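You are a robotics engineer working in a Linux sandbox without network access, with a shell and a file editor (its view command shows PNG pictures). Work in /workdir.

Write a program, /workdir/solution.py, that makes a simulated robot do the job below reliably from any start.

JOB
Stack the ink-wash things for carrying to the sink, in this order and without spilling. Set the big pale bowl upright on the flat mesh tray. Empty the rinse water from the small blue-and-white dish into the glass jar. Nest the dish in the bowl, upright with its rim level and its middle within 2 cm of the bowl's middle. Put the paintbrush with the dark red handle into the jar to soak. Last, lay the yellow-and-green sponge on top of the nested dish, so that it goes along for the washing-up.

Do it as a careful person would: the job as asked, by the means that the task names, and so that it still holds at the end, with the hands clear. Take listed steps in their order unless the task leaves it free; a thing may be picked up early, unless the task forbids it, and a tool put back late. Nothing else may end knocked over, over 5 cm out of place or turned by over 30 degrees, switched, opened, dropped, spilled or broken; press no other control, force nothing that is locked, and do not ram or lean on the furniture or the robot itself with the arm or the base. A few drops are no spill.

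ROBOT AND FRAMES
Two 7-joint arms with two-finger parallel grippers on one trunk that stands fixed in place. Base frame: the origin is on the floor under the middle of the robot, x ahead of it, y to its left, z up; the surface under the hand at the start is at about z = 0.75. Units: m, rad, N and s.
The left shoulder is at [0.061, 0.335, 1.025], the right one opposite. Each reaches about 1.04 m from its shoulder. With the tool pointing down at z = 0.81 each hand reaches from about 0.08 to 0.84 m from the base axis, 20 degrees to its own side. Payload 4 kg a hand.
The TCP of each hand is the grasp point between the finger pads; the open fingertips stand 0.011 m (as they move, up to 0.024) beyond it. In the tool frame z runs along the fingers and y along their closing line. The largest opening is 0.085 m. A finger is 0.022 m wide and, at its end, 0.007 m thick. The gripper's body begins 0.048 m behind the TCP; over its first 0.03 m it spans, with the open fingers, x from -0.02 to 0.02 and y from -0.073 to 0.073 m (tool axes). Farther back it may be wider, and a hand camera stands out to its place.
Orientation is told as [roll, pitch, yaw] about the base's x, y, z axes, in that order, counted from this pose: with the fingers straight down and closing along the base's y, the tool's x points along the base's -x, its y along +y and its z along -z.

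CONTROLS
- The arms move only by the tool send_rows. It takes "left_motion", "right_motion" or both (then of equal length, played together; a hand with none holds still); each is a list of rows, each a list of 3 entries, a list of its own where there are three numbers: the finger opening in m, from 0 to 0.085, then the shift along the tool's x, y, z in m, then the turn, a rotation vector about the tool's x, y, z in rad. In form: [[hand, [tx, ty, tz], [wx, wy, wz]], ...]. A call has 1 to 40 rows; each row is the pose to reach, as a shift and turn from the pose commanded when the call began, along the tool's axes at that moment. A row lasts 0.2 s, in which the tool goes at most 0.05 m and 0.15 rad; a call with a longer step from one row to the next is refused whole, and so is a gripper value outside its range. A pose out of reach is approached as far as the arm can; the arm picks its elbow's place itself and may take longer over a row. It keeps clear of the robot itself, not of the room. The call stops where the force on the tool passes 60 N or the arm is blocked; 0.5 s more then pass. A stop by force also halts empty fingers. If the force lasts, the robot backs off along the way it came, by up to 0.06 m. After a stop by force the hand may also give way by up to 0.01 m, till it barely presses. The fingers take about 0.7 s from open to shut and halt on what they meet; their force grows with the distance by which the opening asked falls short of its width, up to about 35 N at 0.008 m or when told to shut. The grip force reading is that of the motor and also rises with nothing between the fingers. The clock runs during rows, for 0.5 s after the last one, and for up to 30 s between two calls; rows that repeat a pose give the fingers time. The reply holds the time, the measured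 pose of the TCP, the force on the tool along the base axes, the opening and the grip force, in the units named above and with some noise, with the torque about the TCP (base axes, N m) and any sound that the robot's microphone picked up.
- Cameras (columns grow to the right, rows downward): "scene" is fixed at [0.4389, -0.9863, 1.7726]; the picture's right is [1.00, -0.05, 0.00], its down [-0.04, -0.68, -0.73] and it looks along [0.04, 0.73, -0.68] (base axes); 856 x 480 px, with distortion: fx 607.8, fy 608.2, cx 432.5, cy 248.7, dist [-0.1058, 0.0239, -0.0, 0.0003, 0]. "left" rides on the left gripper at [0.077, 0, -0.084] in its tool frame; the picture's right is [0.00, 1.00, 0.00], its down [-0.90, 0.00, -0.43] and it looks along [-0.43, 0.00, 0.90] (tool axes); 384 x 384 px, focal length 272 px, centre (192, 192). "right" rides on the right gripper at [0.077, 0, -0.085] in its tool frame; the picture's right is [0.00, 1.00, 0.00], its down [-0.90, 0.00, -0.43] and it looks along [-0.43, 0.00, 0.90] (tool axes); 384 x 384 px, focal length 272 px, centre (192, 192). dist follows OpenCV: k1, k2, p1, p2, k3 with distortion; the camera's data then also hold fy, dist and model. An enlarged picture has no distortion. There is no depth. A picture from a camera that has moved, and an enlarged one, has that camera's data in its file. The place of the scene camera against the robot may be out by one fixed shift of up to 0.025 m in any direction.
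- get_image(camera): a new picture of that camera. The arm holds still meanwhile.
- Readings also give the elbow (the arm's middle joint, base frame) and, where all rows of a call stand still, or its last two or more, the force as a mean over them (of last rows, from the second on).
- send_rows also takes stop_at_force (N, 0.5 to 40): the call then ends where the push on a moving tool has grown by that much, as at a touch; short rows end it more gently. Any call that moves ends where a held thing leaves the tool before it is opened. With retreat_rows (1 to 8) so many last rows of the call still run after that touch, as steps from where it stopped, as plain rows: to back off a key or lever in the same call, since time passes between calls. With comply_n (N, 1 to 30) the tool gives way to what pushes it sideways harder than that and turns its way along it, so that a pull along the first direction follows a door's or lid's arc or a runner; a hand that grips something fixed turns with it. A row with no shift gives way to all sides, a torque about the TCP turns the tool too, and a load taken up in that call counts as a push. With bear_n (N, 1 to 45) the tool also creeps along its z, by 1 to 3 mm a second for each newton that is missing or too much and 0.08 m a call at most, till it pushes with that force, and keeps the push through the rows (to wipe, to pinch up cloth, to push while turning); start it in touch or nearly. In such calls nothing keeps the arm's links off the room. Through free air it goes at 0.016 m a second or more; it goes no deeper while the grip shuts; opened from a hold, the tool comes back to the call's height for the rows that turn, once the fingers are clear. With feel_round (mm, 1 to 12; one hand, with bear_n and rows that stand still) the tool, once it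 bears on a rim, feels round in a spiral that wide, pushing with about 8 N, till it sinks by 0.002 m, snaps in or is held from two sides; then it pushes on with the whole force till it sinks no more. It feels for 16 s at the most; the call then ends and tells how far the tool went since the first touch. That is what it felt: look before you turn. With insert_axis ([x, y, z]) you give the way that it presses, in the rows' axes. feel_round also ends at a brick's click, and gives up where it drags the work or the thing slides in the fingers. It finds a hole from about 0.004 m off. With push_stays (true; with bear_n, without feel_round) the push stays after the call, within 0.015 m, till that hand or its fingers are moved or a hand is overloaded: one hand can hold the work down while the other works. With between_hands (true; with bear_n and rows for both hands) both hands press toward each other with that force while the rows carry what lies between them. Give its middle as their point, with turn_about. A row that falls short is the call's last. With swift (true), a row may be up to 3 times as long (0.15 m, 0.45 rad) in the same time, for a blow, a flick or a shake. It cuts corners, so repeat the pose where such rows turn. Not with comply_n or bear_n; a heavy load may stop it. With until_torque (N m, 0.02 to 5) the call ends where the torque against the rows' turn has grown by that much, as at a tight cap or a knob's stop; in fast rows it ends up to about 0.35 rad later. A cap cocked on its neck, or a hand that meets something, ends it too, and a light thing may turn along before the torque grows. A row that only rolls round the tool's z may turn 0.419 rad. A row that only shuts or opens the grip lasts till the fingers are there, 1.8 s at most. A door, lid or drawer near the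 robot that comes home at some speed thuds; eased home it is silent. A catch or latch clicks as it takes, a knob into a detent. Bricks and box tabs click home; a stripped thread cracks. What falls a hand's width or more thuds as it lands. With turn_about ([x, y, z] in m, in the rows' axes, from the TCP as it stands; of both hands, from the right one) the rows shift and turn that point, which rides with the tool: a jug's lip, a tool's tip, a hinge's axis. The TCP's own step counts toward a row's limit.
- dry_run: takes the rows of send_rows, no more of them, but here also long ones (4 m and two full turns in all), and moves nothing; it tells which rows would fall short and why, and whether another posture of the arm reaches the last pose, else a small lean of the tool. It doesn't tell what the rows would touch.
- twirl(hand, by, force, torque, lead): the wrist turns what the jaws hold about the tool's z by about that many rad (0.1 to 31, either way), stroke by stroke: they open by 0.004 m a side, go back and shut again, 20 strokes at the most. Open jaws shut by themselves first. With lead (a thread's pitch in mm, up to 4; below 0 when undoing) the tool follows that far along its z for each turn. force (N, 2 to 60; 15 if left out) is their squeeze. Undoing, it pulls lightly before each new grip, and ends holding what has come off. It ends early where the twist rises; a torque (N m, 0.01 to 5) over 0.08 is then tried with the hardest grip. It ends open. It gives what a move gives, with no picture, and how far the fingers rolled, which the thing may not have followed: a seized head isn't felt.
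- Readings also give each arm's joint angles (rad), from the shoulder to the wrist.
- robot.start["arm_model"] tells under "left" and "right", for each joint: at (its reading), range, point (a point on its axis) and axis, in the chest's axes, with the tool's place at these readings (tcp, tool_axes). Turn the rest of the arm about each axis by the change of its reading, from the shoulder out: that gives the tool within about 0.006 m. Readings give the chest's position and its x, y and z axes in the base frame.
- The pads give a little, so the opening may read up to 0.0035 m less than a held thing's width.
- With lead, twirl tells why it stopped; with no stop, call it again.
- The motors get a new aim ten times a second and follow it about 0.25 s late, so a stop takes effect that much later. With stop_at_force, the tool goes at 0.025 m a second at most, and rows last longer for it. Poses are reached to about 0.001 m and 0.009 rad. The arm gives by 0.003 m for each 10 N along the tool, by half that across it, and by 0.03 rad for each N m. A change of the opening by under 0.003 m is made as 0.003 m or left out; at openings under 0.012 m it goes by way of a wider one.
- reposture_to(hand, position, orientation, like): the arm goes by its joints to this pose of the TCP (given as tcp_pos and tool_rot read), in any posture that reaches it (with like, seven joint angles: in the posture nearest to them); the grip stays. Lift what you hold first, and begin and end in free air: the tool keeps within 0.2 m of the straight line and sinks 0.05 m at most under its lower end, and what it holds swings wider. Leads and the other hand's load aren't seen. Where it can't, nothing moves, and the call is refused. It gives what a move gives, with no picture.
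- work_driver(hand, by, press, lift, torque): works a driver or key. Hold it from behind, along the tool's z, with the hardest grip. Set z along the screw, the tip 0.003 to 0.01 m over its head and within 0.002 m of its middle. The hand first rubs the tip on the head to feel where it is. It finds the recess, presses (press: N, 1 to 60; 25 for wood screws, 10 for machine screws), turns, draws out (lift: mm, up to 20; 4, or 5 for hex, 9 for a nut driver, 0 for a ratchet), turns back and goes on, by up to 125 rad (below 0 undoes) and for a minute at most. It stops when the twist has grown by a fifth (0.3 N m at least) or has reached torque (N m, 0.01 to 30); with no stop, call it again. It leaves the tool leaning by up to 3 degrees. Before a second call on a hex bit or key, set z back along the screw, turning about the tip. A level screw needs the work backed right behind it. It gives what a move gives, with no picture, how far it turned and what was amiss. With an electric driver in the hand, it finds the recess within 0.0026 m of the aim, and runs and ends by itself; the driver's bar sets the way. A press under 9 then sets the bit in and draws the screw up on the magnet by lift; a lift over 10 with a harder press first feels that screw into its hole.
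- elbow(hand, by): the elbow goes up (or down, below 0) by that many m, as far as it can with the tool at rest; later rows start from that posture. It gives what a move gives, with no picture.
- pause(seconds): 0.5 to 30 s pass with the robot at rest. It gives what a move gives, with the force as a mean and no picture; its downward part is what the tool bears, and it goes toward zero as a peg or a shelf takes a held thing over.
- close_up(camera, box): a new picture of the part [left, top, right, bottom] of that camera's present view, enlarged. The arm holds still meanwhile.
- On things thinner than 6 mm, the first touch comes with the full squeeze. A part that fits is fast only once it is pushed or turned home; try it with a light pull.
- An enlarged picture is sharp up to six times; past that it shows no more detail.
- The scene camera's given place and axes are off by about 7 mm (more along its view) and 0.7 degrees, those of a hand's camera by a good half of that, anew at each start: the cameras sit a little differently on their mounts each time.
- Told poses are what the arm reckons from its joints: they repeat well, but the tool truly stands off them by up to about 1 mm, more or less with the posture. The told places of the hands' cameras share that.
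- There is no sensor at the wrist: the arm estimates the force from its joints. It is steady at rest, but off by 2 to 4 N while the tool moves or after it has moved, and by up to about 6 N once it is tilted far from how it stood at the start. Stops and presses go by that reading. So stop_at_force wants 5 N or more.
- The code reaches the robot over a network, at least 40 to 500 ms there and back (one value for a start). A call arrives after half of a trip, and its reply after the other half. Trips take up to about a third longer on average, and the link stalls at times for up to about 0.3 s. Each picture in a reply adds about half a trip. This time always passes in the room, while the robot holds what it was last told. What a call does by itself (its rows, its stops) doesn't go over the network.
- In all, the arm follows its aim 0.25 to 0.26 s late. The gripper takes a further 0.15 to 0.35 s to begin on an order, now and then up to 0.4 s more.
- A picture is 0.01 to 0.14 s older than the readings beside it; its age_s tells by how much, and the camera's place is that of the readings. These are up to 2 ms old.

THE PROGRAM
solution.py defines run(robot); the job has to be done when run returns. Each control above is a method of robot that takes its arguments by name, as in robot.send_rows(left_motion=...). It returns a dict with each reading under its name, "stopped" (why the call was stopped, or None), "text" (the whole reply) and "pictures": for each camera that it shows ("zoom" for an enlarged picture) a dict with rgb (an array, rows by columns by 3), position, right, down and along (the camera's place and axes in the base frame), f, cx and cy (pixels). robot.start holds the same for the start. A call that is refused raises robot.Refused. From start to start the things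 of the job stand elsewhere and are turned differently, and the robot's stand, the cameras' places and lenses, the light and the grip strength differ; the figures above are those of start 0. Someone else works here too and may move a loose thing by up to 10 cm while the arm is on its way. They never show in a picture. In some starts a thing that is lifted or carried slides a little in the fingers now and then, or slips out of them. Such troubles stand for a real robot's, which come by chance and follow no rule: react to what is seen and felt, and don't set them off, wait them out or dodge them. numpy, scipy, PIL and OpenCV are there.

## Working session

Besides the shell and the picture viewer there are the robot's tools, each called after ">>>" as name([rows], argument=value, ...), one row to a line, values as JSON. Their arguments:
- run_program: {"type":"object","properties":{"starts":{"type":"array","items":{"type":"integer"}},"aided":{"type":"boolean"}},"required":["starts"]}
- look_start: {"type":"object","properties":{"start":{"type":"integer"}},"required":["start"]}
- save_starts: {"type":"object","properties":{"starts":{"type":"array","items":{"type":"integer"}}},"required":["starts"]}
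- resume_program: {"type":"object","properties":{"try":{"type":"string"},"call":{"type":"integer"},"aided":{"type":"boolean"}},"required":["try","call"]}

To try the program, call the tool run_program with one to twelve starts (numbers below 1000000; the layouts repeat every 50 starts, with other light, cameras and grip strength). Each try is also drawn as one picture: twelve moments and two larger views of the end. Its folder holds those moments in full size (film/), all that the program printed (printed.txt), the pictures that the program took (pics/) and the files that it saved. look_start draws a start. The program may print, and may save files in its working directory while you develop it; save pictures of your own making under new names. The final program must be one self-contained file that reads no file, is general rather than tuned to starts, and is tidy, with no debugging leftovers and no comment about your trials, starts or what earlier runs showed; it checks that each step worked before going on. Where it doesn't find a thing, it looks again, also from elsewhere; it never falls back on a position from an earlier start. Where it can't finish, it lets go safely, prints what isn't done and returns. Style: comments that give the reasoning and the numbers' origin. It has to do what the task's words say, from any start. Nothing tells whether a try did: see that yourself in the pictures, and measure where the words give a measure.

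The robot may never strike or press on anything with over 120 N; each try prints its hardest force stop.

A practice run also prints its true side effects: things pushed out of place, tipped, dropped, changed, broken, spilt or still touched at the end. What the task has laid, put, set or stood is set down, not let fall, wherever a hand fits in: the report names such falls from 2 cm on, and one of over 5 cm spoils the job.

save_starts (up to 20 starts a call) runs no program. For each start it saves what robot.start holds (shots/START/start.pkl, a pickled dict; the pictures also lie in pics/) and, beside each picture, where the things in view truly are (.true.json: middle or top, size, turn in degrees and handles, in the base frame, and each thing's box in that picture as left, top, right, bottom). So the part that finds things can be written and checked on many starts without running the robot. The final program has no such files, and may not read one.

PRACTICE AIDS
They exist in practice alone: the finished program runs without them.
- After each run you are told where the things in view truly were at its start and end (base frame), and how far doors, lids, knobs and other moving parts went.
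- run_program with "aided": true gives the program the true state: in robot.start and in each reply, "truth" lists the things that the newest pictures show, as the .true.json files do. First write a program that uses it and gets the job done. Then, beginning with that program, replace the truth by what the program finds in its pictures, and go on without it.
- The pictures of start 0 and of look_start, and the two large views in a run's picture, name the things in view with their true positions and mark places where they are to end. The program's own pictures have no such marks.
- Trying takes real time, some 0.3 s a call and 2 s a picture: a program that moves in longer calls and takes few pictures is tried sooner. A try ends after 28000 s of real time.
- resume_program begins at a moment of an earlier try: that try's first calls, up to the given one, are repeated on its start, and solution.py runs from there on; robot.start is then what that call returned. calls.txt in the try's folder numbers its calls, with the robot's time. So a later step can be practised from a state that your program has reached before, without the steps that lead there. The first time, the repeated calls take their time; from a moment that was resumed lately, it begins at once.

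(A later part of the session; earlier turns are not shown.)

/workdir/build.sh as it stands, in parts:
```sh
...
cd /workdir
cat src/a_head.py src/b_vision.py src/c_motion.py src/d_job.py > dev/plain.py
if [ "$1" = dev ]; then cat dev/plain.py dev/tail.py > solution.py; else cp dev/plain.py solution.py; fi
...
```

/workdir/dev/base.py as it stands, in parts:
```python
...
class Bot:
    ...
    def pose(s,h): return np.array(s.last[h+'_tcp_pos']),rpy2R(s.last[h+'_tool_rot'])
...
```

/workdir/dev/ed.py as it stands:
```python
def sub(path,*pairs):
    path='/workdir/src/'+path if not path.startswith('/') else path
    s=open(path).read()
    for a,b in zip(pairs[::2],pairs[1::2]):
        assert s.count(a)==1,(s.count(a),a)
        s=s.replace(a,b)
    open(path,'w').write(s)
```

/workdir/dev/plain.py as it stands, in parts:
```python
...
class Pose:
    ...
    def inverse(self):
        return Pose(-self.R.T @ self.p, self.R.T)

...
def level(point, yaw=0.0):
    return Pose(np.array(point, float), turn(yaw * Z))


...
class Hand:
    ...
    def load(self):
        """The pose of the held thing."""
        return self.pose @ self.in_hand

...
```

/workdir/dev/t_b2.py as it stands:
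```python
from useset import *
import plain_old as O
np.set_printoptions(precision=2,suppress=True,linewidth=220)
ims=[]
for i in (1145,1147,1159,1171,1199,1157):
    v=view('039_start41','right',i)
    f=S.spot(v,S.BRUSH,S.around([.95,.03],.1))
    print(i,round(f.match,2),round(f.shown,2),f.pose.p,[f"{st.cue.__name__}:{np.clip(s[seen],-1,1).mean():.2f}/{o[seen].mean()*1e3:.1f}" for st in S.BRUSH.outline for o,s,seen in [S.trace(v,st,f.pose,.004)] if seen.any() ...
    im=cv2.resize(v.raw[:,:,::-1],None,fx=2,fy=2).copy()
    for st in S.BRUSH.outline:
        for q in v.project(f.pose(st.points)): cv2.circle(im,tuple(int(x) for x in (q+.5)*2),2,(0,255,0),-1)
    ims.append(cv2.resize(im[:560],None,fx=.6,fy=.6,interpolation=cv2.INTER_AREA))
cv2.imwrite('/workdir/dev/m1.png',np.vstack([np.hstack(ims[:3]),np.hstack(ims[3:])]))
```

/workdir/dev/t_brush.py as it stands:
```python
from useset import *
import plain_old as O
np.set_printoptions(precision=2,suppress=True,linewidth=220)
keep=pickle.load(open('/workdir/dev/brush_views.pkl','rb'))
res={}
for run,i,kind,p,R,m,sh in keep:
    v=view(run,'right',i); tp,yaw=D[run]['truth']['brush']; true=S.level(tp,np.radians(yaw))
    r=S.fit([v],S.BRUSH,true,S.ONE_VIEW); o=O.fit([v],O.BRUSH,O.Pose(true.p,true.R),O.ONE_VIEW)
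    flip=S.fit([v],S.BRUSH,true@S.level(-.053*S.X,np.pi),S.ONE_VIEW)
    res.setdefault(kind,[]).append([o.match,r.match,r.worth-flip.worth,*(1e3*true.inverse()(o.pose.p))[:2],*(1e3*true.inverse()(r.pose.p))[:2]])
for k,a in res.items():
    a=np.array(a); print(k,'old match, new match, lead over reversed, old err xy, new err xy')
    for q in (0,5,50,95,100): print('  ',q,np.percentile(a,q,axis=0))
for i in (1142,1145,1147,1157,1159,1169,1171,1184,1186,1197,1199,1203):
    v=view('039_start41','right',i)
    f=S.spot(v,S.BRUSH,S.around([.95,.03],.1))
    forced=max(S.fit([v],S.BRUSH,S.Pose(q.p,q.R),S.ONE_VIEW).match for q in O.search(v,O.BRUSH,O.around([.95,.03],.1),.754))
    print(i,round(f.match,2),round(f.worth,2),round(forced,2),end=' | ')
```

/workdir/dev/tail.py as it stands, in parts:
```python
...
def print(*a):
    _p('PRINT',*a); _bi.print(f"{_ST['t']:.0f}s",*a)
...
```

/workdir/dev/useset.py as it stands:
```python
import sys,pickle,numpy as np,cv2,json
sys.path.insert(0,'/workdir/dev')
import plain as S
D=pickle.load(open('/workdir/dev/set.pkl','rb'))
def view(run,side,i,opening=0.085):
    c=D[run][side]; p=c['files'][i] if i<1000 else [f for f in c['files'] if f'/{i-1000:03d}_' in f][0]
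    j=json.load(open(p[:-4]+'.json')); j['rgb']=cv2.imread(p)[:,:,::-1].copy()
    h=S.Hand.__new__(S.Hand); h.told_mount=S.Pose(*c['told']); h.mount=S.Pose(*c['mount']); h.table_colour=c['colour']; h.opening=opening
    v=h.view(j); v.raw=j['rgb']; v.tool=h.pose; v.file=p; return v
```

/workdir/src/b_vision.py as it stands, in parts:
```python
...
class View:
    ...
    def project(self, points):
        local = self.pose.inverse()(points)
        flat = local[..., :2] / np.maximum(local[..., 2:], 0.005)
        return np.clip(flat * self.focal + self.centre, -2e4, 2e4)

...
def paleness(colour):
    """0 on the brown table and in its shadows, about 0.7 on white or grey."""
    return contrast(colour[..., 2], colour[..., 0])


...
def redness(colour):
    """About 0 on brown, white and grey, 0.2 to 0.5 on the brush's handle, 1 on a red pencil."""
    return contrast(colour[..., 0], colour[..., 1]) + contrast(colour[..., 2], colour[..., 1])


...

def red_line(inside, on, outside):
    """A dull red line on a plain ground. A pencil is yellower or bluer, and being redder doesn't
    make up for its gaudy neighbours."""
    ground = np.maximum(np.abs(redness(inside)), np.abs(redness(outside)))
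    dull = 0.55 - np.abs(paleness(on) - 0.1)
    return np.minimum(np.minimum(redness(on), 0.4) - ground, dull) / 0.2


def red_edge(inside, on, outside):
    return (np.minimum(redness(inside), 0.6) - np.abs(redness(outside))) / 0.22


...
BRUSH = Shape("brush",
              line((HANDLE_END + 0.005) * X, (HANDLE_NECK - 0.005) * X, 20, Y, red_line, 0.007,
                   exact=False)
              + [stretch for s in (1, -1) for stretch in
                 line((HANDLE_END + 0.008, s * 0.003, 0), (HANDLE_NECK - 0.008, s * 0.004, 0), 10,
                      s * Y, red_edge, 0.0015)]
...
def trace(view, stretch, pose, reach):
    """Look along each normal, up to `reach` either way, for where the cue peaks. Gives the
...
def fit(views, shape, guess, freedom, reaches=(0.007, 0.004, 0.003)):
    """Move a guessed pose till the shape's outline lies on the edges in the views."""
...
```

```bash
cd /workdir && cat src/c_motion.py
```

```text
# ------------------------------------------------------------------------------------------------
# Room to move: the arm's joints, and what stands on the table
# ------------------------------------------------------------------------------------------------
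def arm_posture(side, tool):
    """The seven joint angles for a pose of the tool, with the elbow up."""
    span = tool(-WRIST * Z) - SHOULDER[side]
    length, way, fingers = np.linalg.norm(span), bearing(span), tool.R[:, 2]

    def corner(a, b):
        return np.arccos(np.clip((a * a + length ** 2 - b * b) / (2 * a * length), -1, 1))

    def angle(a, b, about):
        return np.arctan2(np.linalg.det([a, b, about]), a @ b)

    upper = np.arcsin(span[2] / length) + corner(UPPER_ARM, FOREARM)
    lower = np.arcsin(span[2] / length) - corner(FOREARM, UPPER_ARM)
    forearm = np.cos(lower) * heading(way) + np.sin(lower) * Z
    hinge = np.cross(forearm, fingers)
    sense = 1 if side == "left" else -1       # the arms' turning joints count opposite ways
    return np.array([-sense * way, np.pi / 2 - upper, 0, upper - lower,
                     sense * angle(heading(way + np.pi / 2), hinge, forearm),
                     np.arccos(np.clip(forearm @ fingers, -1, 1)),
                     sense * angle(hinge, -tool.R[:, 1], fingers)])


def strain(side, tool):
    """How awkward a pose is for the arm: 0 well inside its range, about 1 at an end of it, and
    far more beyond. Each margin is divided by as much of it as is comfortable."""
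    joints, wrist = arm_posture(side, tool), tool(-WRIST * Z)
    length = np.linalg.norm(wrist - SHOULDER[side])
    margins = np.array([
        (REACH - length) / 0.05,
        (length - 0.26) / 0.08,                       # the elbow bends by 2.53 at most
        (joints[1] + 0.45) / 0.9,                     # an upright upper arm lets the shoulder spin
        (joints[5] - 0.1) / 0.6,                      # a straight wrist does the same to the hand
        (2.0 - joints[5]) / 0.3,
        (2.4 - abs(joints[4])) / 0.9,
        (2.9 - abs(joints[6])) / 1.0,
        (min(apart(point, post) for point in (wrist, tool.p)      # the trunk and the arms' feet
             for post in (ORIGIN, *SHOULDER.values())) - 0.13) / 0.08])
    return (np.maximum(1 - margins, 0) ** 2).sum() + 30 * np.maximum(-margins, 0).sum()


def within_reach(side, tool):
    """The pose, drawn in toward the shoulder if the arm is too short for it."""
    span = tool(-WRIST * Z) - SHOULDER[side]
    return tool.shifted(min(REACH - np.linalg.norm(span), 0) * heading(bearing(span)))


# Bottles and boxes stand along the table's far edge, and a higher table on the robot's right.
CLUTTER = [box((0.97, 1.2), (-1, 1), (0.90,)), box((0.45, 1.2), (-1, -0.48), (0.88,))]
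# Cards, pens and a sketchbook up to 0.021 thick lie about. Whatever travels passes over them.
CRUISE = TABLE + 0.03
SAG = 0.02      # how far a load can slide down before it leaves the pads


class Terrain:
    """A map of the heights of the things that the hand must not touch."""
    CELL = 0.005

    def __init__(self, hulls):
        self.tops = {0: np.zeros((240, 400), np.float32)}     # by how far the things are widened
        for hull in sorted(CLUTTER + hulls, key=lambda hull: hull[:, 2].max()):
            corners = cv2.convexHull(self.cells(hull)[:, ::-1].astype(np.int32))
            cv2.fillConvexPoly(self.tops[0], corners, float(hull[:, 2].max()))

    def cells(self, points):
        cells = np.round((points[:, :2] - (0, -1)) / self.CELL).astype(int)
        return np.clip(cells, 0, np.subtract(self.tops[0].shape, 1))

    def depth(self, points, margin):
        """How far the points have to rise to pass everything within `margin` of them."""
        if margin not in self.tops:
            size = 2 * round(margin / self.CELL) + 1
            disc = cv2.getStructuringElement(cv2.MORPH_ELLIPSE, (size, size))
            self.tops[margin] = cv2.dilate(self.tops[0], disc)
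        tops = self.tops[margin][tuple(self.cells(points).T)]
        return (tops + min(margin, 0.015) - points[:, 2]).max()

    def crowding(self, points):
        """A cost on the scale of `strain` for coming near things."""
        return sum(cost * (self.depth(points, margin) > 0)
                   for margin, cost in ((0.005, 4), (0.015, 1.5), (0.03, 0.5), (0.05, 0.2)))


# ------------------------------------------------------------------------------------------------
# Grips
# ------------------------------------------------------------------------------------------------
@dataclass(eq=False)
class Grip:
    """A way to hold a thing. In the thing's frame the fingers close along y."""
    shape: Shape
    poses: list         # of (cost, pose of the tool in the thing's frame)
    like_turns: int     # how many turns of the thing about its z serve equally well
    ready: float        # the opening on the way in and out
    shut: float         # the opening asked for to hold it
    least: float        # the opening reads more than this while it is held
    watched: bool       # whether the camera sees enough of it there to tell if it slides


def grip_pose(point, pitch, roll=0.0, depth=0.0):
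    """A pose with the TCP `depth` beyond the point."""
    return Pose(np.array(point, float), tool_axes(pitch, roll)).backed_off(-depth)


def pinch_pose(x, pitch, roll=0.0, yaw=0.0):
    """A pose in the brush's frame in which the nearly shut fingertips just touch the table."""
    pose = level(x * X, yaw) @ grip_pose(ORIGIN, pitch, roll, depth=-0.022)
    tips = pose(box((-0.011, 0.011), (-0.014, 0.014), (0.024,)))
    return pose.shifted((-HANDLE_RADIUS - tips[:, 2].min()) * Z)


# The bowl is too wide for the hand, so its wall is pinched, with the pads along the wall's slope.
BOWL_GRIP = Grip(BOWL, [
    (4 * pitch ** 2,
     grip_pose(s * (BOWL_RADIUS - BOWL_WALL / 2) * Y, pitch, -s * BOWL_FLARE, depth=0.007))
    for s in (1, -1) for pitch in (0, 0.25)],
    like_turns=24, ready=0.035, shut=0.0, least=0.002, watched=False)
# The dish is taken across, with its rim on the middle of the pads. A hand that leans can later
# be turned so that its wrist is nearer to the shoulder or further from it, as the arm needs.
DISH_GRIP = Grip(DISH, [(pitch - 0.25, grip_pose(-0.004 * Z, pitch)) for pitch in (0.25, 0.4)],
                 like_turns=24, ready=OPEN, shut=0.06, least=0.068, watched=True)
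# For pouring the hand starts leaning back, so that it ends above the level and clear of the table.
POURING_GRIP = replace(DISH_GRIP, poses=[(0, grip_pose(-0.004 * Z, 0.45))])
# The brush is pinched with the very tips, near its end so that the fingers stay above the jar.
# A roll adds reach or room but lifts one fingertip, from about 0.3 on over the handle's middle.
ROLLS = np.linspace(-0.24, 0.24, 13)
BRUSH_GRIP = Grip(BRUSH, [
    (3 * (pitch - 0.25) ** 2 + 20 * roll ** 2 + 10 * abs(x + 0.04), pinch_pose(x, pitch, roll))
    for x in (-0.04, -0.055, -0.07) for pitch in (0, 0.25, 0.45) for roll in ROLLS],
    like_turns=1, ready=0.03, shut=0.0, least=0.003, watched=False)
# A brush that lies awkwardly is first laid elsewhere. For that any pinch will do.
FETCHING_GRIP = replace(BRUSH_GRIP, poses=[
    (1.5 + pitch ** 2 + 20 * roll ** 2 + 10 * abs(x), pinch_pose(x, pitch, roll, yaw))
    for x in (-0.06, -0.03, 0, 0.03) for pitch in (0.1, 0.25, 0.4, 0.55) for roll in ROLLS
    for yaw in (0, np.pi)])
# The sponge is squashed by a fifth of its width. It gives so readily that the opening tells
# nothing of whether it is there.
SPONGE_GRIP = Grip(SPONGE, [
    (2 * (pitch - 0.2) ** 2 + 10 * roll ** 2,
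     grip_pose((0.015 * abs(roll) - 0.006) * Z, pitch, roll))
    for pitch in (-0.4, -0.2, 0.2, 0.4, 0.55) for roll in np.linspace(-0.4, 0.4, 9)],
    like_turns=2, ready=OPEN, shut=0.046, least=0.0, watched=True)


# ------------------------------------------------------------------------------------------------
# A hand
# ------------------------------------------------------------------------------------------------
# Paces, as the longest shift and turn of a row (0.2 s).
BRISK, CAREFUL, BRIMFUL, SLOW = (0.045, 0.11), (0.025, 0.09), (0.012, 0.05), (0.004, 0.02)
TOUCH = 6     # a stop force just above the noise of the force reading


class Hand:
    """One arm with its gripper and camera."""

    def __init__(self, robot, side):
        self.robot, self.side = robot, side
        self.read(robot.start)
        self.asked = OPEN
        self.grip = None                     # how it holds a thing
        self.source = None                   # where it picked that thing up
        self.as_taken = self.in_hand = None  # the thing's pose in the tool frame, then and now
        self.sees_load = False               # whether the latest view showed it there
        self.aim = self.pose                 # the first pose of the option chosen last
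        self.avoid = []                      # those of the options that were out of reach
        picture = robot.start["pictures"][side]
        self.told_mount = self.mount = self.pose.inverse() @ told_pose(picture)
        self.table_colour = np.median(picture["rgb"], axis=(0, 1))
        self.sight = self.view(picture)      # the latest view, for the part of it that is free
        # At rest it stands high up, in front of its own shoulder and out of the other's way.
        outward = np.sign(SHOULDER[side][1])
        self.resting = Pose(np.array([0.46, 0.47 * outward, 1.03]), tool_axes(0.1))

    def read(self, reply):
        axes = Rotation.from_euler("xyz", reply[f"{self.side}_tool_rot"]).as_matrix()
        self.pose = Pose(np.array(reply[f"{self.side}_tcp_pos"]), axes @ FINGERS_DOWN)
        self.opening = reply[f"{self.side}_opening"]
        self.joints = np.array(reply[f"{self.side}_joint angles"])

    @property
    def load(self):
        """The pose of the held thing."""
        return self.pose @ self.in_hand

    def holding_at(self, poses):
        """The poses of the tool that put the held thing at these poses."""
        return [pose @ self.in_hand.inverse() for pose in poses]

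    def points(self, opening):
        """Points on the hand and its load, in the tool frame."""
        load = [self.in_hand(self.grip.shape.hull)] if self.grip else []
        return np.vstack([HAND_BODY, *finger_hulls(opening), *load])

    # Seeing

    def snap(self):
        return self.robot.get_image(camera=self.side)["pictures"][self.side]

    def view(self, picture):
        """The view in a picture, without the fingers. The picture's own data say best where the
        tool stood, since the arm still settles a little after a move."""
        self.pose = told_pose(picture) @ self.told_mount.inverse()
        view = View(picture, self.pose @ self.mount, self.table_colour)
        for hull in finger_hulls(self.opening):
            view.hide(self.pose(hull))
        return view

    def look(self):
        """A new view. A held thing is measured in it, and then left out of it."""
        self.sight = view = self.view(self.snap())
        if self.grip:
            if self.opening < self.grip.least:
                raise Slipped(self)
            self.sees_load = self.grip.watched and self.measure_load(view)
            view.hide(self.load(self.grip.shape.hull))
        return view

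    def measure_load(self, view):
        """Note how the held thing sits in the fingers; says whether it was seen. It has most
        likely stayed as it was, so another place has to fit the better the further off it is,
        above all upward. A change under 4 mm is within the error of one view."""
        was, taken = self.load, self.pose @ self.as_taken
        sightings = [fit([view], self.grip.shape, was.shifted(-drop * Z), IN_HAND, (0.005, 0.003))
                     for drop in (0, SAG / 2, SAG)]
        found = max(sightings, key=lambda sighting: sighting.worth - (
            6 * was.gap_to(sighting.pose)[0] + 15 * max(sighting.pose.p[2] - was.p[2], 0)))
        seen = found.match > 0.5 and taken.gap_to(found.pose)[0] < SAG + 0.004
        if seen and was.gap_to(found.pose)[0] > 0.004:
            self.in_hand = self.pose.inverse() @ found.pose
        return seen

    def calibrate(self, pictures):
        """Learn the table's colour and the camera's true place from pictures of the table."""
        images = np.array([picture["rgb"] for picture in pictures])
        self.table_colour = np.median(images[:, :192], axis=(0, 1, 2))    # above the fingers
        # The camera sits some 4 mm off its told place. The open fingers show by how much: they
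        # stay put in all pictures, while the mean blurs whatever lies behind them.
        view = View(dict(pictures[0], rgb=images.mean(0)), self.told_mount, self.table_colour)
        found = best_of(fit([view], PADS, level(shift), np.array([0.01, 0.01, 0.01, 0, 0, 0]),
                            (0.008, 0.006, 0.004, 0.002))
                        for shift in itertools.product((0, -0.006, 0.006), repeat=3))
        # A fit that has caught only one of the two fingers matches by little more than half.
        require(found.match > 0.75, f"the {self.side} camera does not see its fingers clearly")
        self.mount = found.pose.inverse() @ self.told_mount

    def would_see(self, tool, points):
        """The share of the points that would be in view with the tool at another pose."""
        same_view = self.sight.pose @ (tool @ self.mount).inverse()
        return self.sight.sample(same_view(points)[None])[1].mean()

    # Choosing

    def choose(self, options, terrain, opening):
        """The index of the best option. Each is a cost and the poses that the tool has to take."""
        points, best, least = self.points(opening), None, 20
        for index, (cost, poses) in sorted(enumerate(options), key=lambda option: option[1][0]):
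            if cost < least:
                cost += max(strain(self.side, pose) for pose in poses)
            if cost < least:
                cost += max(terrain.crowding(pose(points))
                            + 4 * (pose(HAND_BODY)[:, 2].min() < CRUISE) for pose in poses)
                cost += 0.1 * abs(arm_posture(self.side, poses[0])[6] - self.joints[6])
                cost += 2 * sum((poses[0].gap_to(bad) < (0.04, 0.4)).all() for bad in self.avoid)
            if cost < least:
                best, least = index, cost
        require(best is not None, f"the {self.side} hand cannot get there")
        self.aim = options[best][1][0]
        return best

    def can_reach(self, grip, place):
        return any(strain(self.side, place @ pose) < 0.6 for _, pose in grip.poses)

    def viewpoints(self, point, height, terrain, spread=0.0):
        """Two poses, `spread` apart, from which the camera sees a point from about that height,
        in the freest part of its picture. A load stays level; an empty hand looks straight down,
        or aslant where the arm is too short for that."""
        if self.grip:
            ray = self.mount.R @ self.sight.pose.R.T @ self.sight.freest_ray()
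            axes, slants = self.in_hand.R.T, (0,)
        else:
            axes, slants = tool_axes(0.28), (0, 0.2, 0.4)
            ray = axes.T @ -Z
        outward = heading(bearing(point - SHOULDER[self.side]))
        options = []
        for yaw, slant, extra in itertools.product(turns(24), slants, (0, 0.05)):
            R = turn(slant * np.cross(outward, Z)) @ turn(yaw * Z) @ axes
            tool = Pose(point - R @ (self.mount.p + ray * (height + extra) / -(axes @ ray)[2]), R)
            options.append((3 * slant + 10 * extra,
                            [tool.shifted(s * spread / 2 * R[:, 1]) for s in (-1, 1)]))
        return options[self.choose(options, terrain, self.asked)][1]

    # Moving

    def rows(self, poses):
        steps = [self.pose.step_to(pose) for pose in poses]
        return {f"{self.side}_motion": [[self.asked, step[:3].tolist(), step[3:].tolist()]
                                        for step in steps]}

    def check_reach(self, poses):
        """Ask the robot, before a move that must not end halfway."""
        if "fall short" in self.robot.dry_run(**self.rows(poses))["text"]:
            self.avoid.append(self.aim)
            raise Trouble(f"the {self.side} arm would fall short")

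    def follow(self, poses, pace, **stops):
        """Move through the poses, starting and ending gently. Says whether a touch ended it."""

        def efforts(path):
            return np.cumsum([0] + [max(*a.gap_to(b) / pace, 1e-6)
                                    for a, b in itertools.pairwise(path)])

        # Easing takes half as many rows again, so 25 rows' worth fit into a call of 40.
        goal, calls = poses[-1], int(efforts([self.pose] + poses)[-1] / 23) + 1
        for calls_left in range(calls, 0, -1):
            path = [self.pose] + poses
            effort = efforts(path)
            share = min(effort[-1] / calls_left, 25)
            u = np.linspace(0, 1, int(1.5 * share) + 3)[1:]
            marks = np.interp(share * u * u * (3 - 2 * u), effort, range(len(path)))
            stages = []
            for mark in [*marks, marks[-1]]:
                i = min(int(mark), len(path) - 2)
                stages.append(path[i].nudged((mark - i) * path[i].step_to(path[i + 1])))
            reply = self.robot.send_rows(**self.rows(stages), **stops)
            self.read(reply)
            if reply["stopped"]:
                if self.grip and "left the tool" in reply["stopped"]:
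                    raise Slipped(self)
                require(stops, f"the {self.side} hand was stopped: {reply['stopped']}")
                return True
            poses = poses[int(marks[-1]):] or [goal]
        if (self.pose.gap_to(goal) > (0.008, 0.05)).any():
            self.avoid.append(self.aim)
            raise Trouble(f"the {self.side} arm fell short")
        return False

    def feel(self, goal, leeway=0.002):
        """Go slowly toward a pose till something stops the hand; gives the distance left. The
        force reading jumps where a joint turns back, so a touch further than `leeway` from the
        goal only counts when it comes again on the spot."""
        left = np.inf
        for _ in range(6):
            touched = self.follow([goal], SLOW, stop_at_force=TOUCH)
            before, left = left, self.pose.gap_to(goal)[0]
            if not touched or left < leeway or before - left < 0.002:
                break
        return left

    def travel(self, goal, terrain, pace=BRISK):
        """Go to a pose, over whatever is in the way. A level load stays level."""
        pivot = self.in_hand if self.grip else level(ORIGIN)
        start, end = self.pose @ pivot, goal @ pivot
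        change = end.R @ start.R.T
        yaw = np.arctan2(change[1, 0] - change[0, 1], change[0, 0] + change[1, 1])
        lean = turn_vector(turn(-yaw * Z) @ change)
        # The hand turns the short or the long way round, as its last joint allows; it may turn
        # early or late, and bend its way toward the middle of the arm's range.
        middle = (start.p + end.p) / 2 - SHOULDER[self.side]
        inward = 0.5 * heading(bearing(middle)) - at_height(middle, 0)
        shares, routes = np.linspace(0, 1, 31), []
        ways = yaw, yaw - 2 * np.pi * np.sign(yaw)
        for way, haste, bend in itertools.product(ways, (0, -1, 1), (0, 0.3, 0.7)):
            cost = 0.1 * abs(way) + 0.2 * abs(haste) + bend
            if all(cost < other[0] for other in routes):
                route = [Pose(start.p + u * (end.p - start.p) + 4 * u * (1 - u) * bend * inward,
                              turn(v * way * Z) @ turn(v * lean) @ start.R) @ pivot.inverse()
                         for u, v in zip(shares, shares + haste * shares * (1 - shares))]
                rolls = [self.joints[6]] + [arm_posture(self.side, pose)[6] for pose in route]
                cost += 100 * (abs(np.unwrap(rolls)[-1]) > np.pi)
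                routes.append((cost + max(strain(self.side, pose) for pose in route), route, way))
        _, route, swing = min(routes, key=lambda option: option[0])
        # An empty hand goes straight, and gives things a wide berth. A load stays low for as
        # long as it can, so that it doesn't fall far if it slips.
        points = self.points(max(self.asked, self.opening))
        margin, sag, dip = 0.06, 0, np.zeros(len(route))
        if self.grip:
            heights = start.p[2] + shares * (end.p[2] - start.p[2])
            margin, sag, dip[1:-1] = 0.03, SAG / 2, (heights - heights.min())[1:-1]
        need = np.array([max(terrain.depth(pose(points), margin) + sag,
                             CRUISE - pose(points)[:, 2].min(), -down)
                         for pose, down in zip(route, dip)])
        lift = (need - 0.5 * np.abs(shares - shares[:, None])).max(1)     # ramps, not steps
        route = [within_reach(self.side, pose.shifted(up * Z)) for pose, up in zip(route, lift)]
        for leg in np.array_split(route + [goal], int(abs(swing) / 1.5) + 1):
            self.follow(list(leg), pace)
            self.untwist(terrain)

    def untwist(self, terrain):
        """Rows that turn the hand twist the upper arm as well, till the elbow hangs sideways and
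        the shoulder runs into its stop. Raising the elbow undoes that, unless the upper arm
        stands upright; then it takes a swing by the joints, and room for that."""
        if abs(self.joints[2]) > 0.5:
            self.read(self.robot.elbow(hand=self.side, by=0.3))
        points = self.pose(self.points(self.opening))
        roomy = terrain.depth(points, 0.12) < -0.05 and points[:, 2].min() > CRUISE + 0.05
        if (abs(self.joints[2]) > 0.7 or self.joints[5] < 0) and roomy and not self.grip:
            self.swing_to(self.pose)

    def swing_to(self, pose):
        """Go by the joints to a pose well above the table, into the posture of `arm_posture`."""
        self.read(self.robot.reposture_to(
            hand=self.side, position=pose.p.tolist(), like=arm_posture(self.side, pose).tolist(),
            orientation=Rotation.from_matrix(pose.R @ FINGERS_DOWN).as_euler("xyz").tolist()))

    def rest(self, terrain):
        if self.pose.gap_to(self.resting)[0] > 0.02:
            self.travel(self.resting, terrain)

    def set_fingers(self, opening):
        self.asked = opening
        self.read(self.robot.send_rows(**self.rows([self.pose] * 3)))

    def let_go(self):
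        """Open the fingers and draw them back."""
        opening, self.grip = self.grip.ready if self.grip else max(self.asked, 0.03), None
        self.set_fingers(opening)
        self.follow([within_reach(self.side, self.pose.backed_off(0.06))], CAREFUL)
        self.asked = OPEN


class Slipped(Trouble):
    def __init__(self, hand):
        super().__init__(f"the {hand.grip.shape.name} is not in the {hand.side} hand")
        self.hand = hand
```

```bash
cd /workdir && cat src/d_job.py
```

```text
# ------------------------------------------------------------------------------------------------
# Ways into the jar, in a frame at the middle of its rim
# ------------------------------------------------------------------------------------------------
def pouring_pose(tilt):
    """The pose of the dish, tipped toward +x. Some water clings to its wall down to the foot,
    0.025 behind the lip; so the lip is 0.01 past the jar's middle while water runs. The dish is
    as low as it can be, 0.007 from the middle of the jar's rim."""
    rim = np.array([JAR_RIM * heading(a) for a in turns(72)])
    wall = np.vstack([np.linspace(a, b, 8) for a, b in itertools.pairwise(DISH_PROFILE)])
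    ahead = np.interp(tilt, (1.1, 1.6), (0.01, 0.004))
    for height in np.arange(0.04, 0.007, -0.0005):
        dish = Pose(np.array([ahead, 0, height]), turn(tilt * Y)) @ level(-DISH_RADIUS * X)
        x, y, z = dish.inverse()(rim).T
        if np.hypot(np.hypot(x, y)[:, None] - wall[:, 0], z[:, None] - wall[:, 1]).min() < 0.007:
            break
    return dish


# The dish's wall flares, so it is past the level, and drains, well before a tilt of 1.8.
POURING = [pouring_pose(tilt) for tilt in np.linspace(0, 1.8, 19)]


def brush_pose(tip_x, tip_z, degrees):
    tip = Pose(np.array([tip_x, 0, tip_z]), turn(np.radians(degrees) * Y))
    return tip @ level(-BRUSH_LENGTH / 2 * X)


# The brush waits nearly level over the jar, where the camera has the rim in view. Its tip goes in
# at the middle and then toward the far wall, while the handle stays 0.005 off the rim. Let go
# there, it only has to lean over from 65 to 57 degrees, where the jar's width stops it.
DIPPING = [brush_pose(0.10, 0.03, 20), brush_pose(0, 0.03, 65), brush_pose(0, -0.005, 65),
           brush_pose(0.02, JAR_FLOOR + 0.004 - JAR_HEIGHT, 65)]
SOAKING = brush_pose(0.031, JAR_FLOOR + 0.002 - JAR_HEIGHT, 57)


# ------------------------------------------------------------------------------------------------
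# The job
# ------------------------------------------------------------------------------------------------
# Points of the table that each hand looks at when it doesn't know where a thing is. From 0.4
# above, a picture covers at least 0.17 round each; together they cover what the arm can reach.
LOOKOUTS = {"left": ((0.40, 0.12), (0.40, 0.42), (0.42, -0.08), (0.60, 0.25), (0.45, 0.60)),
            "right": ((0.40, -0.22), (0.70, -0.22), (0.36, -0.38), (0.40, 0.02), (0.80, -0.05),
                      (0.62, -0.38), (0.88, -0.30), (0.55, 0.20))}
HIGH, CLOSE = 0.40, 0.23      # heights of the camera for finding and for measuring
MOVED = 0.12                  # how far a thing may have been moved, with a little to spare
TRIES = 5


class Job:
    def __init__(self, robot):
        self.robot = robot
        self.left, self.right = Hand(robot, "left"), Hand(robot, "right")
        self.places = {}      # the last known poses of the things that are not in a hand
        self.relay = None     # where the bowl stood: there the right hand puts things for the left
        self.steps = {"set the bowl on the tray": self.set_bowl,
                      "empty the dish into the jar": self.empty_dish,
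                      "nest the dish in the bowl": self.nest_dish,
                      "put the brush into the jar": self.soak_brush,
                      "lay the sponge on the dish": self.lay_sponge}
        self.done = dict.fromkeys(self.steps.values(), False)
        self.views = {}       # each hand's first views of the table

    def terrain(self, without=None):
        """The things on the table, but for those at the place where the hand has its work."""
        return Terrain([pose(shape.hull) for shape, pose in self.places.items()
                        if without is None or apart(pose.p, without.p) > 0.045])

    # Finding things

    def mask(self, view, shape):
        """Leave out the jar, whose rim is much like the dish's, and the bowl over the tray."""
        other = {DISH: JAR, TRAY: BOWL}.get(shape)
        if other in self.places:
            view.hide(self.places[other](other.hull))
        return view

    def look_down(self, hand, point):
        """Bring the camera high over a point of the table."""
        terrain = self.terrain()
        hand.travel(hand.viewpoints(at_height(point, TABLE), HIGH, terrain)[0], terrain,
                    CAREFUL if hand.grip else BRISK)

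    def survey(self):
        """Get the arms into good postures, calibrate their cameras and find the things roughly."""
        for hand in (self.left, self.right):
            if hand.side not in self.views:
                hand.swing_to(hand.resting)
                pictures = [self.robot.start["pictures"][hand.side]]
                for point in LOOKOUTS[hand.side][:2]:
                    self.look_down(hand, point)
                    pictures.append(hand.snap())
                hand.calibrate(pictures)
                self.views[hand.side] = [hand.view(picture) for picture in pictures][1:]
                hand.rest(self.terrain())
        left, right = self.views["left"], self.views["right"]
        for shape, views in ((JAR, right), (DISH, right + left[:1]), (BRUSH, right),
                             (SPONGE, right), (BOWL, left), (TRAY, left)):
            found = best_of(spot(self.mask(view, shape), shape, around(view.pose.p, 0.3))
                            for view in views)
            if found.worth > 0.65:
                self.places[shape] = found.pose
        if JAR not in self.places:       # it is the one tall thing that a hand could run into
            self.locate(self.right, JAR)

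    def guesses(self, hand, shape):
        """Places at which to look for a thing closely, the likeliest first."""
        lookouts = LOOKOUTS[hand.side]
        if shape in self.places:
            lookouts = (self.places[shape].p, *lookouts)
            yield self.places[shape].p
        for point in lookouts:
            self.look_down(hand, point)
            found = spot(self.mask(hand.look(), shape), shape, around(point, 0.25))
            if found.worth > 0.55:
                yield found.pose.p

    def locate(self, hand, shape):
        """Find a thing and measure its pose from two places 0.08 apart. Gives the two views."""
        (self.right if hand is self.left else self.left).rest(self.terrain())
        pace = BRIMFUL if hand.grip else BRISK
        for guess in self.guesses(hand, shape):
            for _ in range(3):
                terrain = self.terrain()
                first, second = hand.viewpoints(guess, CLOSE, terrain, 0.08)
                hand.travel(first, terrain, pace)
                views = [self.mask(hand.look(), shape)]
                found = spot(views[0], shape, around(guess, MOVED))
                if found.worth < 0.4:
                    break
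                centred, guess = apart(found.pose.p, guess) < 0.03, found.pose.p
                if centred:
                    hand.follow([second], pace)
                    views.append(self.mask(hand.look(), shape))
                    found = fit(views, shape, found.pose, TWO_VIEWS, (0.012, 0.007, 0.004, 0.003))
                    if found.match > 0.65 and found.shown > 0.4:
                        self.places[shape] = settled(shape, found.pose)
                        return views
                elif found.worth > 0.6:
                    self.places[shape] = found.pose
        raise Trouble(f"the {shape.name} is not to be found")

    def confirm(self, view, shape):
        """Whether a thing is still where it was; if so, its place is refined by this view."""
        place = self.places[shape]
        found = fit([view], shape, place, IN_PLACE, (0.005, 0.003))
        there = found.match > 0.5 and found.shown > 0.1 and apart(found.pose.p, place.p) < 0.008
        if there:
            self.places[shape] = found.pose
        return there

    # Taking and putting

    def take(self, hand, *grips):
        """Find a thing, grip it in the handiest of the given ways and lift it a little."""
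        if hand.grip:
            return
        shape, ready = grips[0].shape, grips[0].ready
        self.locate(hand, shape)
        if shape is BRUSH and not hand.can_reach(FETCHING_GRIP, self.places[BRUSH]):
            self.rake_brush()
        place = self.places[shape]
        ways = [(cost, grip, place @ level(ORIGIN, yaw), pose) for grip in grips
                for yaw in turns(grip.like_turns) for cost, pose in grip.poses]
        options = [(cost, [(frame @ pose).backed_off(0.05), frame @ pose])
                   for cost, _, frame, pose in ways]
        _, grip, self.places[shape], pose = ways[hand.choose(options, self.terrain(place), ready)]
        hand.asked = ready
        hand.travel((self.places[shape] @ pose).backed_off(0.05), self.terrain())
        require(self.confirm(hand.look(), shape), f"the {shape.name} is no longer where it was")

        place = self.places[shape]
        tool = place @ pose
        short = hand.feel(tool.shifted(0.006 * Z) if shape is BRUSH else tool)
        require(short < 0.006, f"something is in the way of the {shape.name}")
        if shape is BRUSH:
            # The tips have to be right on the table. They go the last of the way nearly shut,
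            # since they reach further as they close, and then lean on it by 3 mm (10 N).
            hand.set_fingers(0.014)
            hand.follow([tool.shifted(-0.003 * Z)], SLOW, stop_at_force=3 * TOUCH)
        hand.set_fingers(grip.shut)
        require(hand.opening > grip.least, f"the fingers missed the {shape.name}")
        hand.grip, hand.source = grip, self.places.pop(shape)
        hand.as_taken = hand.in_hand = hand.pose.inverse() @ place
        hand.follow([hand.pose.shifted((SAG + 0.012) * Z)], BRIMFUL)
        hand.look()
        if shape is SPONGE and not hand.sees_load:
            self.set_down(hand, place)
            raise Trouble("the sponge has not come along")

    def bring(self, hand, target, poses, pace=CAREFUL):
        """Carry the held thing to a target, and check there that the target hasn't been moved.
        `poses` are those that the thing is to take, from the one in which it waits on, in a frame
        on the table under the target. That frame may be turned at will. Gives the poses in the
        base frame."""
        outline = np.vstack([stretch.points for stretch in target.outline])
        for _ in range(3):
            place = self.places[target]
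            options = []
            for yaw in turns(24):
                frame = level(at_height(place.p, TABLE), yaw)
                tools = hand.holding_at([frame @ pose for pose in poses])
                unseen = max(0.3 - hand.would_see(tools[0], place(outline)), 0)
                options.append((10 * unseen, tools))
            index = hand.choose(options, self.terrain(place), hand.opening)
            hand.travel(options[index][1][0], self.terrain(), pace)
            if self.confirm(hand.look(), target):
                frame = level(at_height(self.places[target].p, TABLE), turns(24)[index])
                return [frame @ pose for pose in poses]
            self.locate(hand, target)
        raise Trouble(f"the {target.name} is not where it was seen")

    def set_down(self, hand, place):
        """Lower the held thing at `place` till it stands, and let it go. A touch that comes
        earlier than a slide in the fingers explains is on the wrong thing. The sponge is too soft
        to be felt, so it is only pressed down a little."""
        shape = hand.grip.shape
        over = Pose(at_height(place.p, max(hand.load.p[2], place.p[2] + 0.01)), place.R)
        hand.follow(hand.holding_at([over]), BRIMFUL)
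        beyond = 0.002 if shape is SPONGE else 0.03
        left = hand.feel(*hand.holding_at([place.shifted(-beyond * Z)]), leeway=beyond + 0.004)
        require(left < beyond + SAG + 0.006, f"something is in the way of the {shape.name}")
        self.places[shape] = place
        hand.let_go()

    def set_on(self, hand, support, floor):
        """Set the held thing on the middle of another, with its foot at the height `floor`."""
        poses = [level((z - TABLE + hand.grip.shape.height) * Z)
                 for z in (self.places[support].p[2] + SAG + 0.005, floor)]
        self.set_down(hand, self.bring(hand, support, poses)[1])

    def set_aside(self, hand, middle, yaws=turns(24)):
        """Set the held thing on the table near `middle`, where a thing stood before; so there is
        room for it, unless another has been moved there. No wide shift goes toward the edge."""
        z = TABLE + hand.grip.shape.height
        shifts = (0, [0]), (0.03, turns(6)), (0.09, np.linspace(-np.pi / 2, np.pi / 2, 5))
        places = [(20 * shift, level(at_height(middle + shift * heading(way), z), yaw))
                  for shift, ways in shifts for way in ways for yaw in yaws]
        options = [(cost, hand.holding_at([place.shifted(0.03 * Z), place]))
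                   for cost, place in places]
        index = hand.choose(options, self.terrain(), hand.grip.ready)
        hand.travel(options[index][1][0], self.terrain(), CAREFUL)
        hand.look()
        self.set_down(hand, places[index][1])

    def take_with_left(self, grip):
        """Get a thing into the left hand, with the right hand's help if it lies too far off."""
        place = self.places.get(grip.shape)
        near = place and place.p[1] > -0.15 and apart(place.p, SHOULDER["left"]) < 0.7
        if not self.left.grip and (self.right.grip or not near):
            self.take(self.right, grip)
            self.set_aside(self.right, self.relay)
        self.take(self.left, grip)

    def rake_brush(self):
        """Draw the brush's nearer end 0.04 toward the shoulder with the shut fingertips. That
        turns it by some 20 degrees, so that the hand can lean along it. The hand leans by 0.6,
        which puts its tips 0.19 further out, and comes down 0.015 clear of the brush."""
        hand, shoulder = self.right, SHOULDER["right"]
        end = min(self.places[BRUSH](box((-0.06, 0.06), (0,), (0,))),
                  key=lambda point: apart(point, shoulder))
        outward = heading(bearing(end - shoulder))
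        behind = level(end, bearing(outward)) @ pinch_pose(0.03, 0.6).shifted(0.002 * Z)
        hand.asked = 0.0
        hand.travel(behind.shifted(0.04 * Z), self.terrain())
        hand.feel(behind)
        hand.feel(hand.pose.shifted(-0.055 * outward))
        hand.follow([hand.pose.shifted(0.01 * outward + 0.05 * Z)], CAREFUL)
        hand.asked = OPEN
        self.locate(hand, BRUSH)

    # Checking

    def inspect_stack(self):
        """Look at the bowl and at what lies in it, and note which steps that shows to be done.
        The pictures give heights to about 2 mm and tilts to about a degree."""
        views = self.locate(self.left, BOWL)
        bowl = self.places[BOWL]
        on_tray = TABLE + TRAY_HEIGHT + BOWL_HEIGHT
        self.done[self.set_bowl] = bowl.tilt < 0.06 and abs(bowl.p[2] - on_tray) < 0.005

        def lies_on(shape, floor, off_middle, tilt):
            z = bowl.p[2] - BOWL_HEIGHT + floor + shape.height
            found = best_of(fit(views, shape, pose, TWO_VIEWS, (0.012, 0.007, 0.004, 0.003))
                            for pose in search(views[0], shape, around(bowl.p, 0.05), z))
            if found.worth < 0.55:
                return False
            self.places[shape] = found.pose
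            return (apart(found.pose.p, bowl.p) < off_middle and found.pose.tilt < tilt
                    and abs(found.pose.p[2] - z) < 0.007)

        # The sponge hides the dish, but it only lies at that height if the dish is under it.
        self.done[self.lay_sponge] = lies_on(SPONGE, BOWL_FLOOR + DISH_HEIGHT, 0.02, 0.15)
        if SPONGE not in self.places or apart(self.places[SPONGE].p, bowl.p) > 0.06:
            self.done[self.nest_dish] = lies_on(DISH, BOWL_FLOOR, 0.015, 0.08)

    def inspect_jar(self):
        """Look at the jar, and note whether the brush leans in it, toward whichever side."""
        views = self.locate(self.right, JAR)
        rim = at_height(self.places[JAR].p, TABLE + JAR_HEIGHT)
        found = best_of(fit(views, BRUSH, level(rim, yaw) @ SOAKING,
                            np.array([0.005, 0.005, 0.005, 0, 0.1, 0.1]), (0.012, 0.007, 0.004))
                        for yaw in turns(18))
        self.done[self.soak_brush] = found.worth > 0.55 and apart(found.pose.p, rim) < JAR_RIM
        if self.done[self.soak_brush]:
            self.places[BRUSH] = found.pose

    # The steps

    def set_bowl(self):
        if self.relay is None:
            self.survey()
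            self.locate(self.left, TRAY)
            self.take(self.left, BOWL_GRIP)
            self.relay = self.left.source.p
        self.take(self.left, BOWL_GRIP)
        self.set_on(self.left, TRAY, TABLE + TRAY_HEIGHT)
        self.inspect_stack()

    def empty_dish(self):
        hand = self.right
        if not hand.grip:
            self.locate(hand, JAR)
        self.take(hand, POURING_GRIP)
        poses = [pose.shifted(JAR_HEIGHT * Z) for pose in [POURING[0].shifted(SAG * Z)] + POURING]
        poses = self.bring(hand, JAR, poses, BRIMFUL)[1:]
        hand.check_reach(hand.holding_at(poses))
        hand.follow(hand.holding_at(poses[:1]), BRIMFUL)
        hand.look()
        try:
            # A trickle would creep along the dish's underside and miss the jar. So the dish is
            # tipped in one go, at 0.5 rad a second, and then held for the last drops.
            hand.follow(hand.holding_at(poses), (CAREFUL[0], 0.11))
            hand.read(self.robot.pause(seconds=3))
            hand.look()
            self.done[self.empty_dish] = hand.load.tilt > 1.6
        finally:
            if hand.opening > POURING_GRIP.least:
                back = [pose for pose in poses[::-1] if pose.tilt < hand.load.tilt]
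                hand.follow(hand.holding_at(back or poses[:1]), CAREFUL)
        hand.look()

    def nest_dish(self):
        self.take_with_left(DISH_GRIP)
        self.set_on(self.left, BOWL, BOWL_INSIDE)
        self.inspect_stack()

    def soak_brush(self):
        hand = self.right
        if not hand.grip:
            self.inspect_jar()       # a brush that slipped from the fingers may have fallen in
            if self.done[self.soak_brush]:
                return
        self.take(hand, BRUSH_GRIP, FETCHING_GRIP)
        if hand.grip is FETCHING_GRIP:
            # The last joint doesn't go all the way round: the bristles must not face the robot.
            outward = bearing(self.relay - SHOULDER["right"])
            self.set_aside(hand, self.relay, outward + np.linspace(-1.8, 1.8, 13))
            self.take(hand, BRUSH_GRIP)
        poses = self.bring(hand, JAR, [pose.shifted(JAR_HEIGHT * Z) for pose in DIPPING])
        _, over, entry, deep = hand.holding_at(poses)
        hand.check_reach([over, entry, deep])
        hand.follow([over], CAREFUL)
        # A brush that has slid in the fingers meets the jar's floor that much sooner.
        if hand.feel(entry) > 0.005 or hand.feel(deep) > SAG + 0.005:
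            hand.follow([entry, over] if hand.pose.p[2] < entry.p[2] else [over], SLOW)
            raise Trouble("the brush has met something on its way into the jar")
        self.places[BRUSH] = hand.load
        hand.let_go()
        self.inspect_jar()

    def lay_sponge(self):
        self.take_with_left(SPONGE_GRIP)
        self.set_on(self.left, BOWL, BOWL_INSIDE + DISH_HEIGHT)
        self.inspect_stack()

    # Trouble

    def recover(self, trouble):
        """Note where a lost thing has probably landed, and get the hands clear."""
        if isinstance(trouble, Slipped):
            hand, shape = trouble.hand, trouble.hand.grip.shape
            self.places[shape] = level(at_height(hand.load.p, TABLE + shape.height))
            hand.grip = None
        for hand in (self.left, self.right):
            if hand.grip:
                lowest = hand.load(hand.grip.shape.hull)[:, 2].min()
                rise = max(TABLE + JAR_HEIGHT + 0.015 - lowest, 0)
                hand.follow([hand.pose.shifted(rise * Z)], BRIMFUL)
                hand.look()
            elif hand.pose.p[2] < 0.95:
                hand.let_go()

    def attempt(self, action):
        """Do something; after trouble, get clear so that it can be tried again."""
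        trouble = None
        for _ in range(3):
            try:
                self.recover(trouble) if trouble else action()
                return
            except (Trouble, self.robot.Refused) as error:
                print(f"Trouble: {error}")
                trouble = error

    def put_back(self, hand):
        if hand.grip:
            self.set_aside(hand, hand.source.p)
        hand.rest(self.terrain())

    def run(self):
        """Do the first step that isn't done, till all are done or one has failed too often."""
        tries = dict.fromkeys(self.done, 0)
        while step := next((step for step in self.done if not self.done[step]), None):
            tries[step] += 1
            if tries[step] > TRIES:
                break
            self.attempt(step)
        for hand in (self.left, self.right) * 2:
            self.attempt(lambda: self.put_back(hand))
        undone = [name for name, step in self.steps.items() if not self.done[step]]
        print("Not done: " + "; ".join(undone) if undone else "All done.")


def run(robot):
    Job(robot).run()
```

```bash
cd /workdir/dev && cat > p7a.py <<'EOF'
from ed import sub
sub('b_vision.py', '''def red_line(inside, on, outside):
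    """A dull red line on a plain ground. A pencil is yellower or bluer, and being redder doesn't
    make up for its gaudy neighbours."""
    ground = np.maximum(np.abs(redness(inside)), np.abs(redness(outside)))
    dull = 0.55 - np.abs(paleness(on) - 0.1)
    return np.minimum(np.minimum(redness(on), 0.4) - ground, dull) / 0.2


def red_edge(inside, on, outside):
    return (np.minimum(redness(inside), 0.6) - np.abs(redness(outside))) / 0.22
''', '''def dull_red(colour, ground):
    """A dull red on a plain ground. Red and pink pencils are yellower or bluer than the handle,
    and being redder doesn't make up for their gaudy neighbours."""
    return np.minimum(np.minimum(redness(colour), 0.5) - np.abs(redness(ground)),
                      0.55 - np.abs(paleness(colour) - 0.1))


def red_line(inside, on, outside):
    return np.minimum(dull_red(on, inside), dull_red(on, outside)) / 0.2


def red_edge(inside, on, outside):
    return dull_red(inside, outside) / 0.2
''')
EOF
python p7a.py && cd .. && ./build.sh && cd dev && python t_brush.py && echo && python t_b2.py
```

```text
1395 solution.py
far old match, new match, lead over reversed, old err xy, new err xy
   0 [ 0.54  0.74 -0.09 -6.1  -5.3  -6.96 -5.62]
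   5 [ 0.61  0.79  0.04 -4.64 -2.45 -5.08 -2.67]
   50 [ 0.88  0.97  0.16 -1.1   0.08 -1.26  0.04]
   95 [0.98 1.   0.19 2.82 3.53 2.98 3.94]
   100 [1.   1.   0.2  4.53 5.12 4.53 5.22]
close old match, new match, lead over reversed, old err xy, new err xy
   0 [  0.71   0.62  -0.19  -4.67 -10.59 -11.65 -21.2 ]
   5 [ 0.87  0.95  0.06 -3.57 -1.99 -3.7  -1.86]
   50 [ 0.98  1.    0.16 -1.4   0.11 -1.5   0.13]
   95 [1.   1.   0.2  1.6  1.85 1.55 2.02]
   100 [ 1.    1.    0.81  8.07  4.3  35.73  3.72]
1142 0.48 0.44 0.25 | 1145 0.71 0.48 0.45 | 1147 0.74 0.62 0.71 | 1157 0.67 0.43 0.41 | 1159 0.5 0.44 0.65 | 1169 0.42 0.42 0.36 | 1171 0.63 0.63 0.63 | 1184 0.39 0.39 0.45 | 1186 0.41 0.41 0.5 | 1197 0.55 0.42 0.36 | 1199 0.91 0.53 0.43 | 1203 0.44 0.44 0.23 | 
1145 0.71 0.47 [ 0.9  -0.05  0.75] ['red_line:0.32/-0.5', 'red_edge:0.37/-2.2', 'red_edge:0.39/-0.3', 'red_edge:1.00/-0.1', 'any_line:1.00/-0.0']
1147 0.74 0.74 [0.93 0.09 0.75] ['red_line:0.67/-1.7', 'red_edge:0.67/-0.5', 'red_edge:0.74/0.2', 'red_edge:-1.00/-1.0', 'any_line:1.00/0.9']
1159 0.5 0.79 [0.94 0.11 0.75] ['red_line:0.24/-0.2', 'red_edge:0.36/-0.9', 'red_edge:0.43/0.3', 'red_edge:1.00/-0.8', 'any_line:1.00/-0.3']
1171 0.63 1.0 [0.92 0.02 0.75] ['red_line:0.47/-1.0', 'red_edge:0.40/1.2', 'red_edge:1.00/0.1', 'red_edge:1.00/-0.1', 'red_edge:1.00/-0.1', 'any_line:0.61/0.4']
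1199 0.91 0.29 [ 0.96 -0.05  0.75] ['red_line:-1.00/0.7', 'red_edge:1.00/1.5', 'red_edge:0.68/0.0', 'red_edge:1.00/1.0', 'any_line:0.98/-0.6']
1157 0.67 0.4 [ 0.91 -0.07  0.75] ['red_line:0.22/0.5', 'red_edge:0.04/0.8', 'red_edge:0.03/-0.6', 'red_edge:0.82/-0.1', 'any_line:1.00/-0.2']
```

```bash
cd /workdir/dev && cat > t_b3.py <<'EOF'
from useset import *
np.set_printoptions(precision=2,suppress=True,linewidth=220)
keep=pickle.load(open('/workdir/dev/brush_views.pkl','rb'))
out=[]
for run,i,kind,p,R,m,sh in keep:
    v=view(run,'right',i); tp,yaw=D[run]['truth']['brush']; true=S.level(tp,np.radians(yaw))
    r=S.fit([v],S.BRUSH,true,S.ONE_VIEW)
    e=1e3*true.inverse()(r.pose.p)
    if kind=='close' and (r.match<.9 or np.abs(e[:2]).max()>6):
        print(run,i,round(r.match,2),round(r.shown,2),e,[f"{st.cue.__name__}:{np.clip(s[seen],-1,1).mean():.2f}" for st in S.BRUSH.outline for o,s,seen in [S.trace(v,st,r.pose,.004)] if seen.any()])
        im=cv2.resize(v.raw[:,:,::-1],None,fx=2,fy=2).copy()
        for st in S.BRUSH.outline:
            for q in v.project(r.pose(st.points)): cv2.circle(im,tuple(int(x) for x in (q+.5)*2),2,(0,255,0),-1)
        out.append(cv2.resize(im,None,fx=.55,fy=.55,interpolation=cv2.INTER_AREA))
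out=out[:8]
while len(out)%4: out.append(out[0]*0)
cv2.imwrite('/workdir/dev/m1.png',np.vstack([np.hstack(out[k:k+4]) for k in range(0,len(out),4)]))
EOF
python t_b3.py
```

```text
025_start7 22 0.8 0.81 [ 18.94 -12.87   0.49] ['red_line:0.91', 'red_edge:0.91', 'red_edge:0.91', 'red_edge:-0.09', 'red_edge:0.05', 'any_line:1.00']
025_start7 28 0.71 1.0 [ 26.21 -16.55  -2.  ] ['red_line:0.83', 'red_edge:0.83', 'red_edge:0.84', 'red_edge:-0.26', 'red_edge:0.34', 'any_line:0.66']
025_start7 30 0.62 1.0 [ 35.73 -21.2   -2.21] ['red_line:0.77', 'red_edge:0.74', 'red_edge:0.75', 'red_edge:-0.10', 'red_edge:-0.35', 'any_line:0.49']
025_start7 36 0.9 0.9 [ 4.38 -6.54 -0.22] ['red_line:1.00', 'red_edge:1.00', 'red_edge:1.00', 'red_edge:1.00', 'red_edge:1.00', 'any_line:1.00']
026_start57 18 0.94 0.9 [ 9.66  3.43 -1.75] ['red_line:1.00', 'red_edge:1.00', 'red_edge:1.00', 'red_edge:1.00', 'red_edge:0.91', 'any_line:1.00']
029_start157 19 0.84 1.0 [-11.65  -4.85  -8.93] ['red_line:0.95', 'red_edge:0.91', 'red_edge:0.90', 'red_edge:-0.11', 'red_edge:0.27', 'any_line:1.00']
039_start46 9 0.86 0.59 [0.39 0.28 1.72] ['red_line:1.00', 'red_edge:1.00', 'red_edge:0.73', 'red_edge:1.00', 'red_edge:0.12', 'any_line:1.00']
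```

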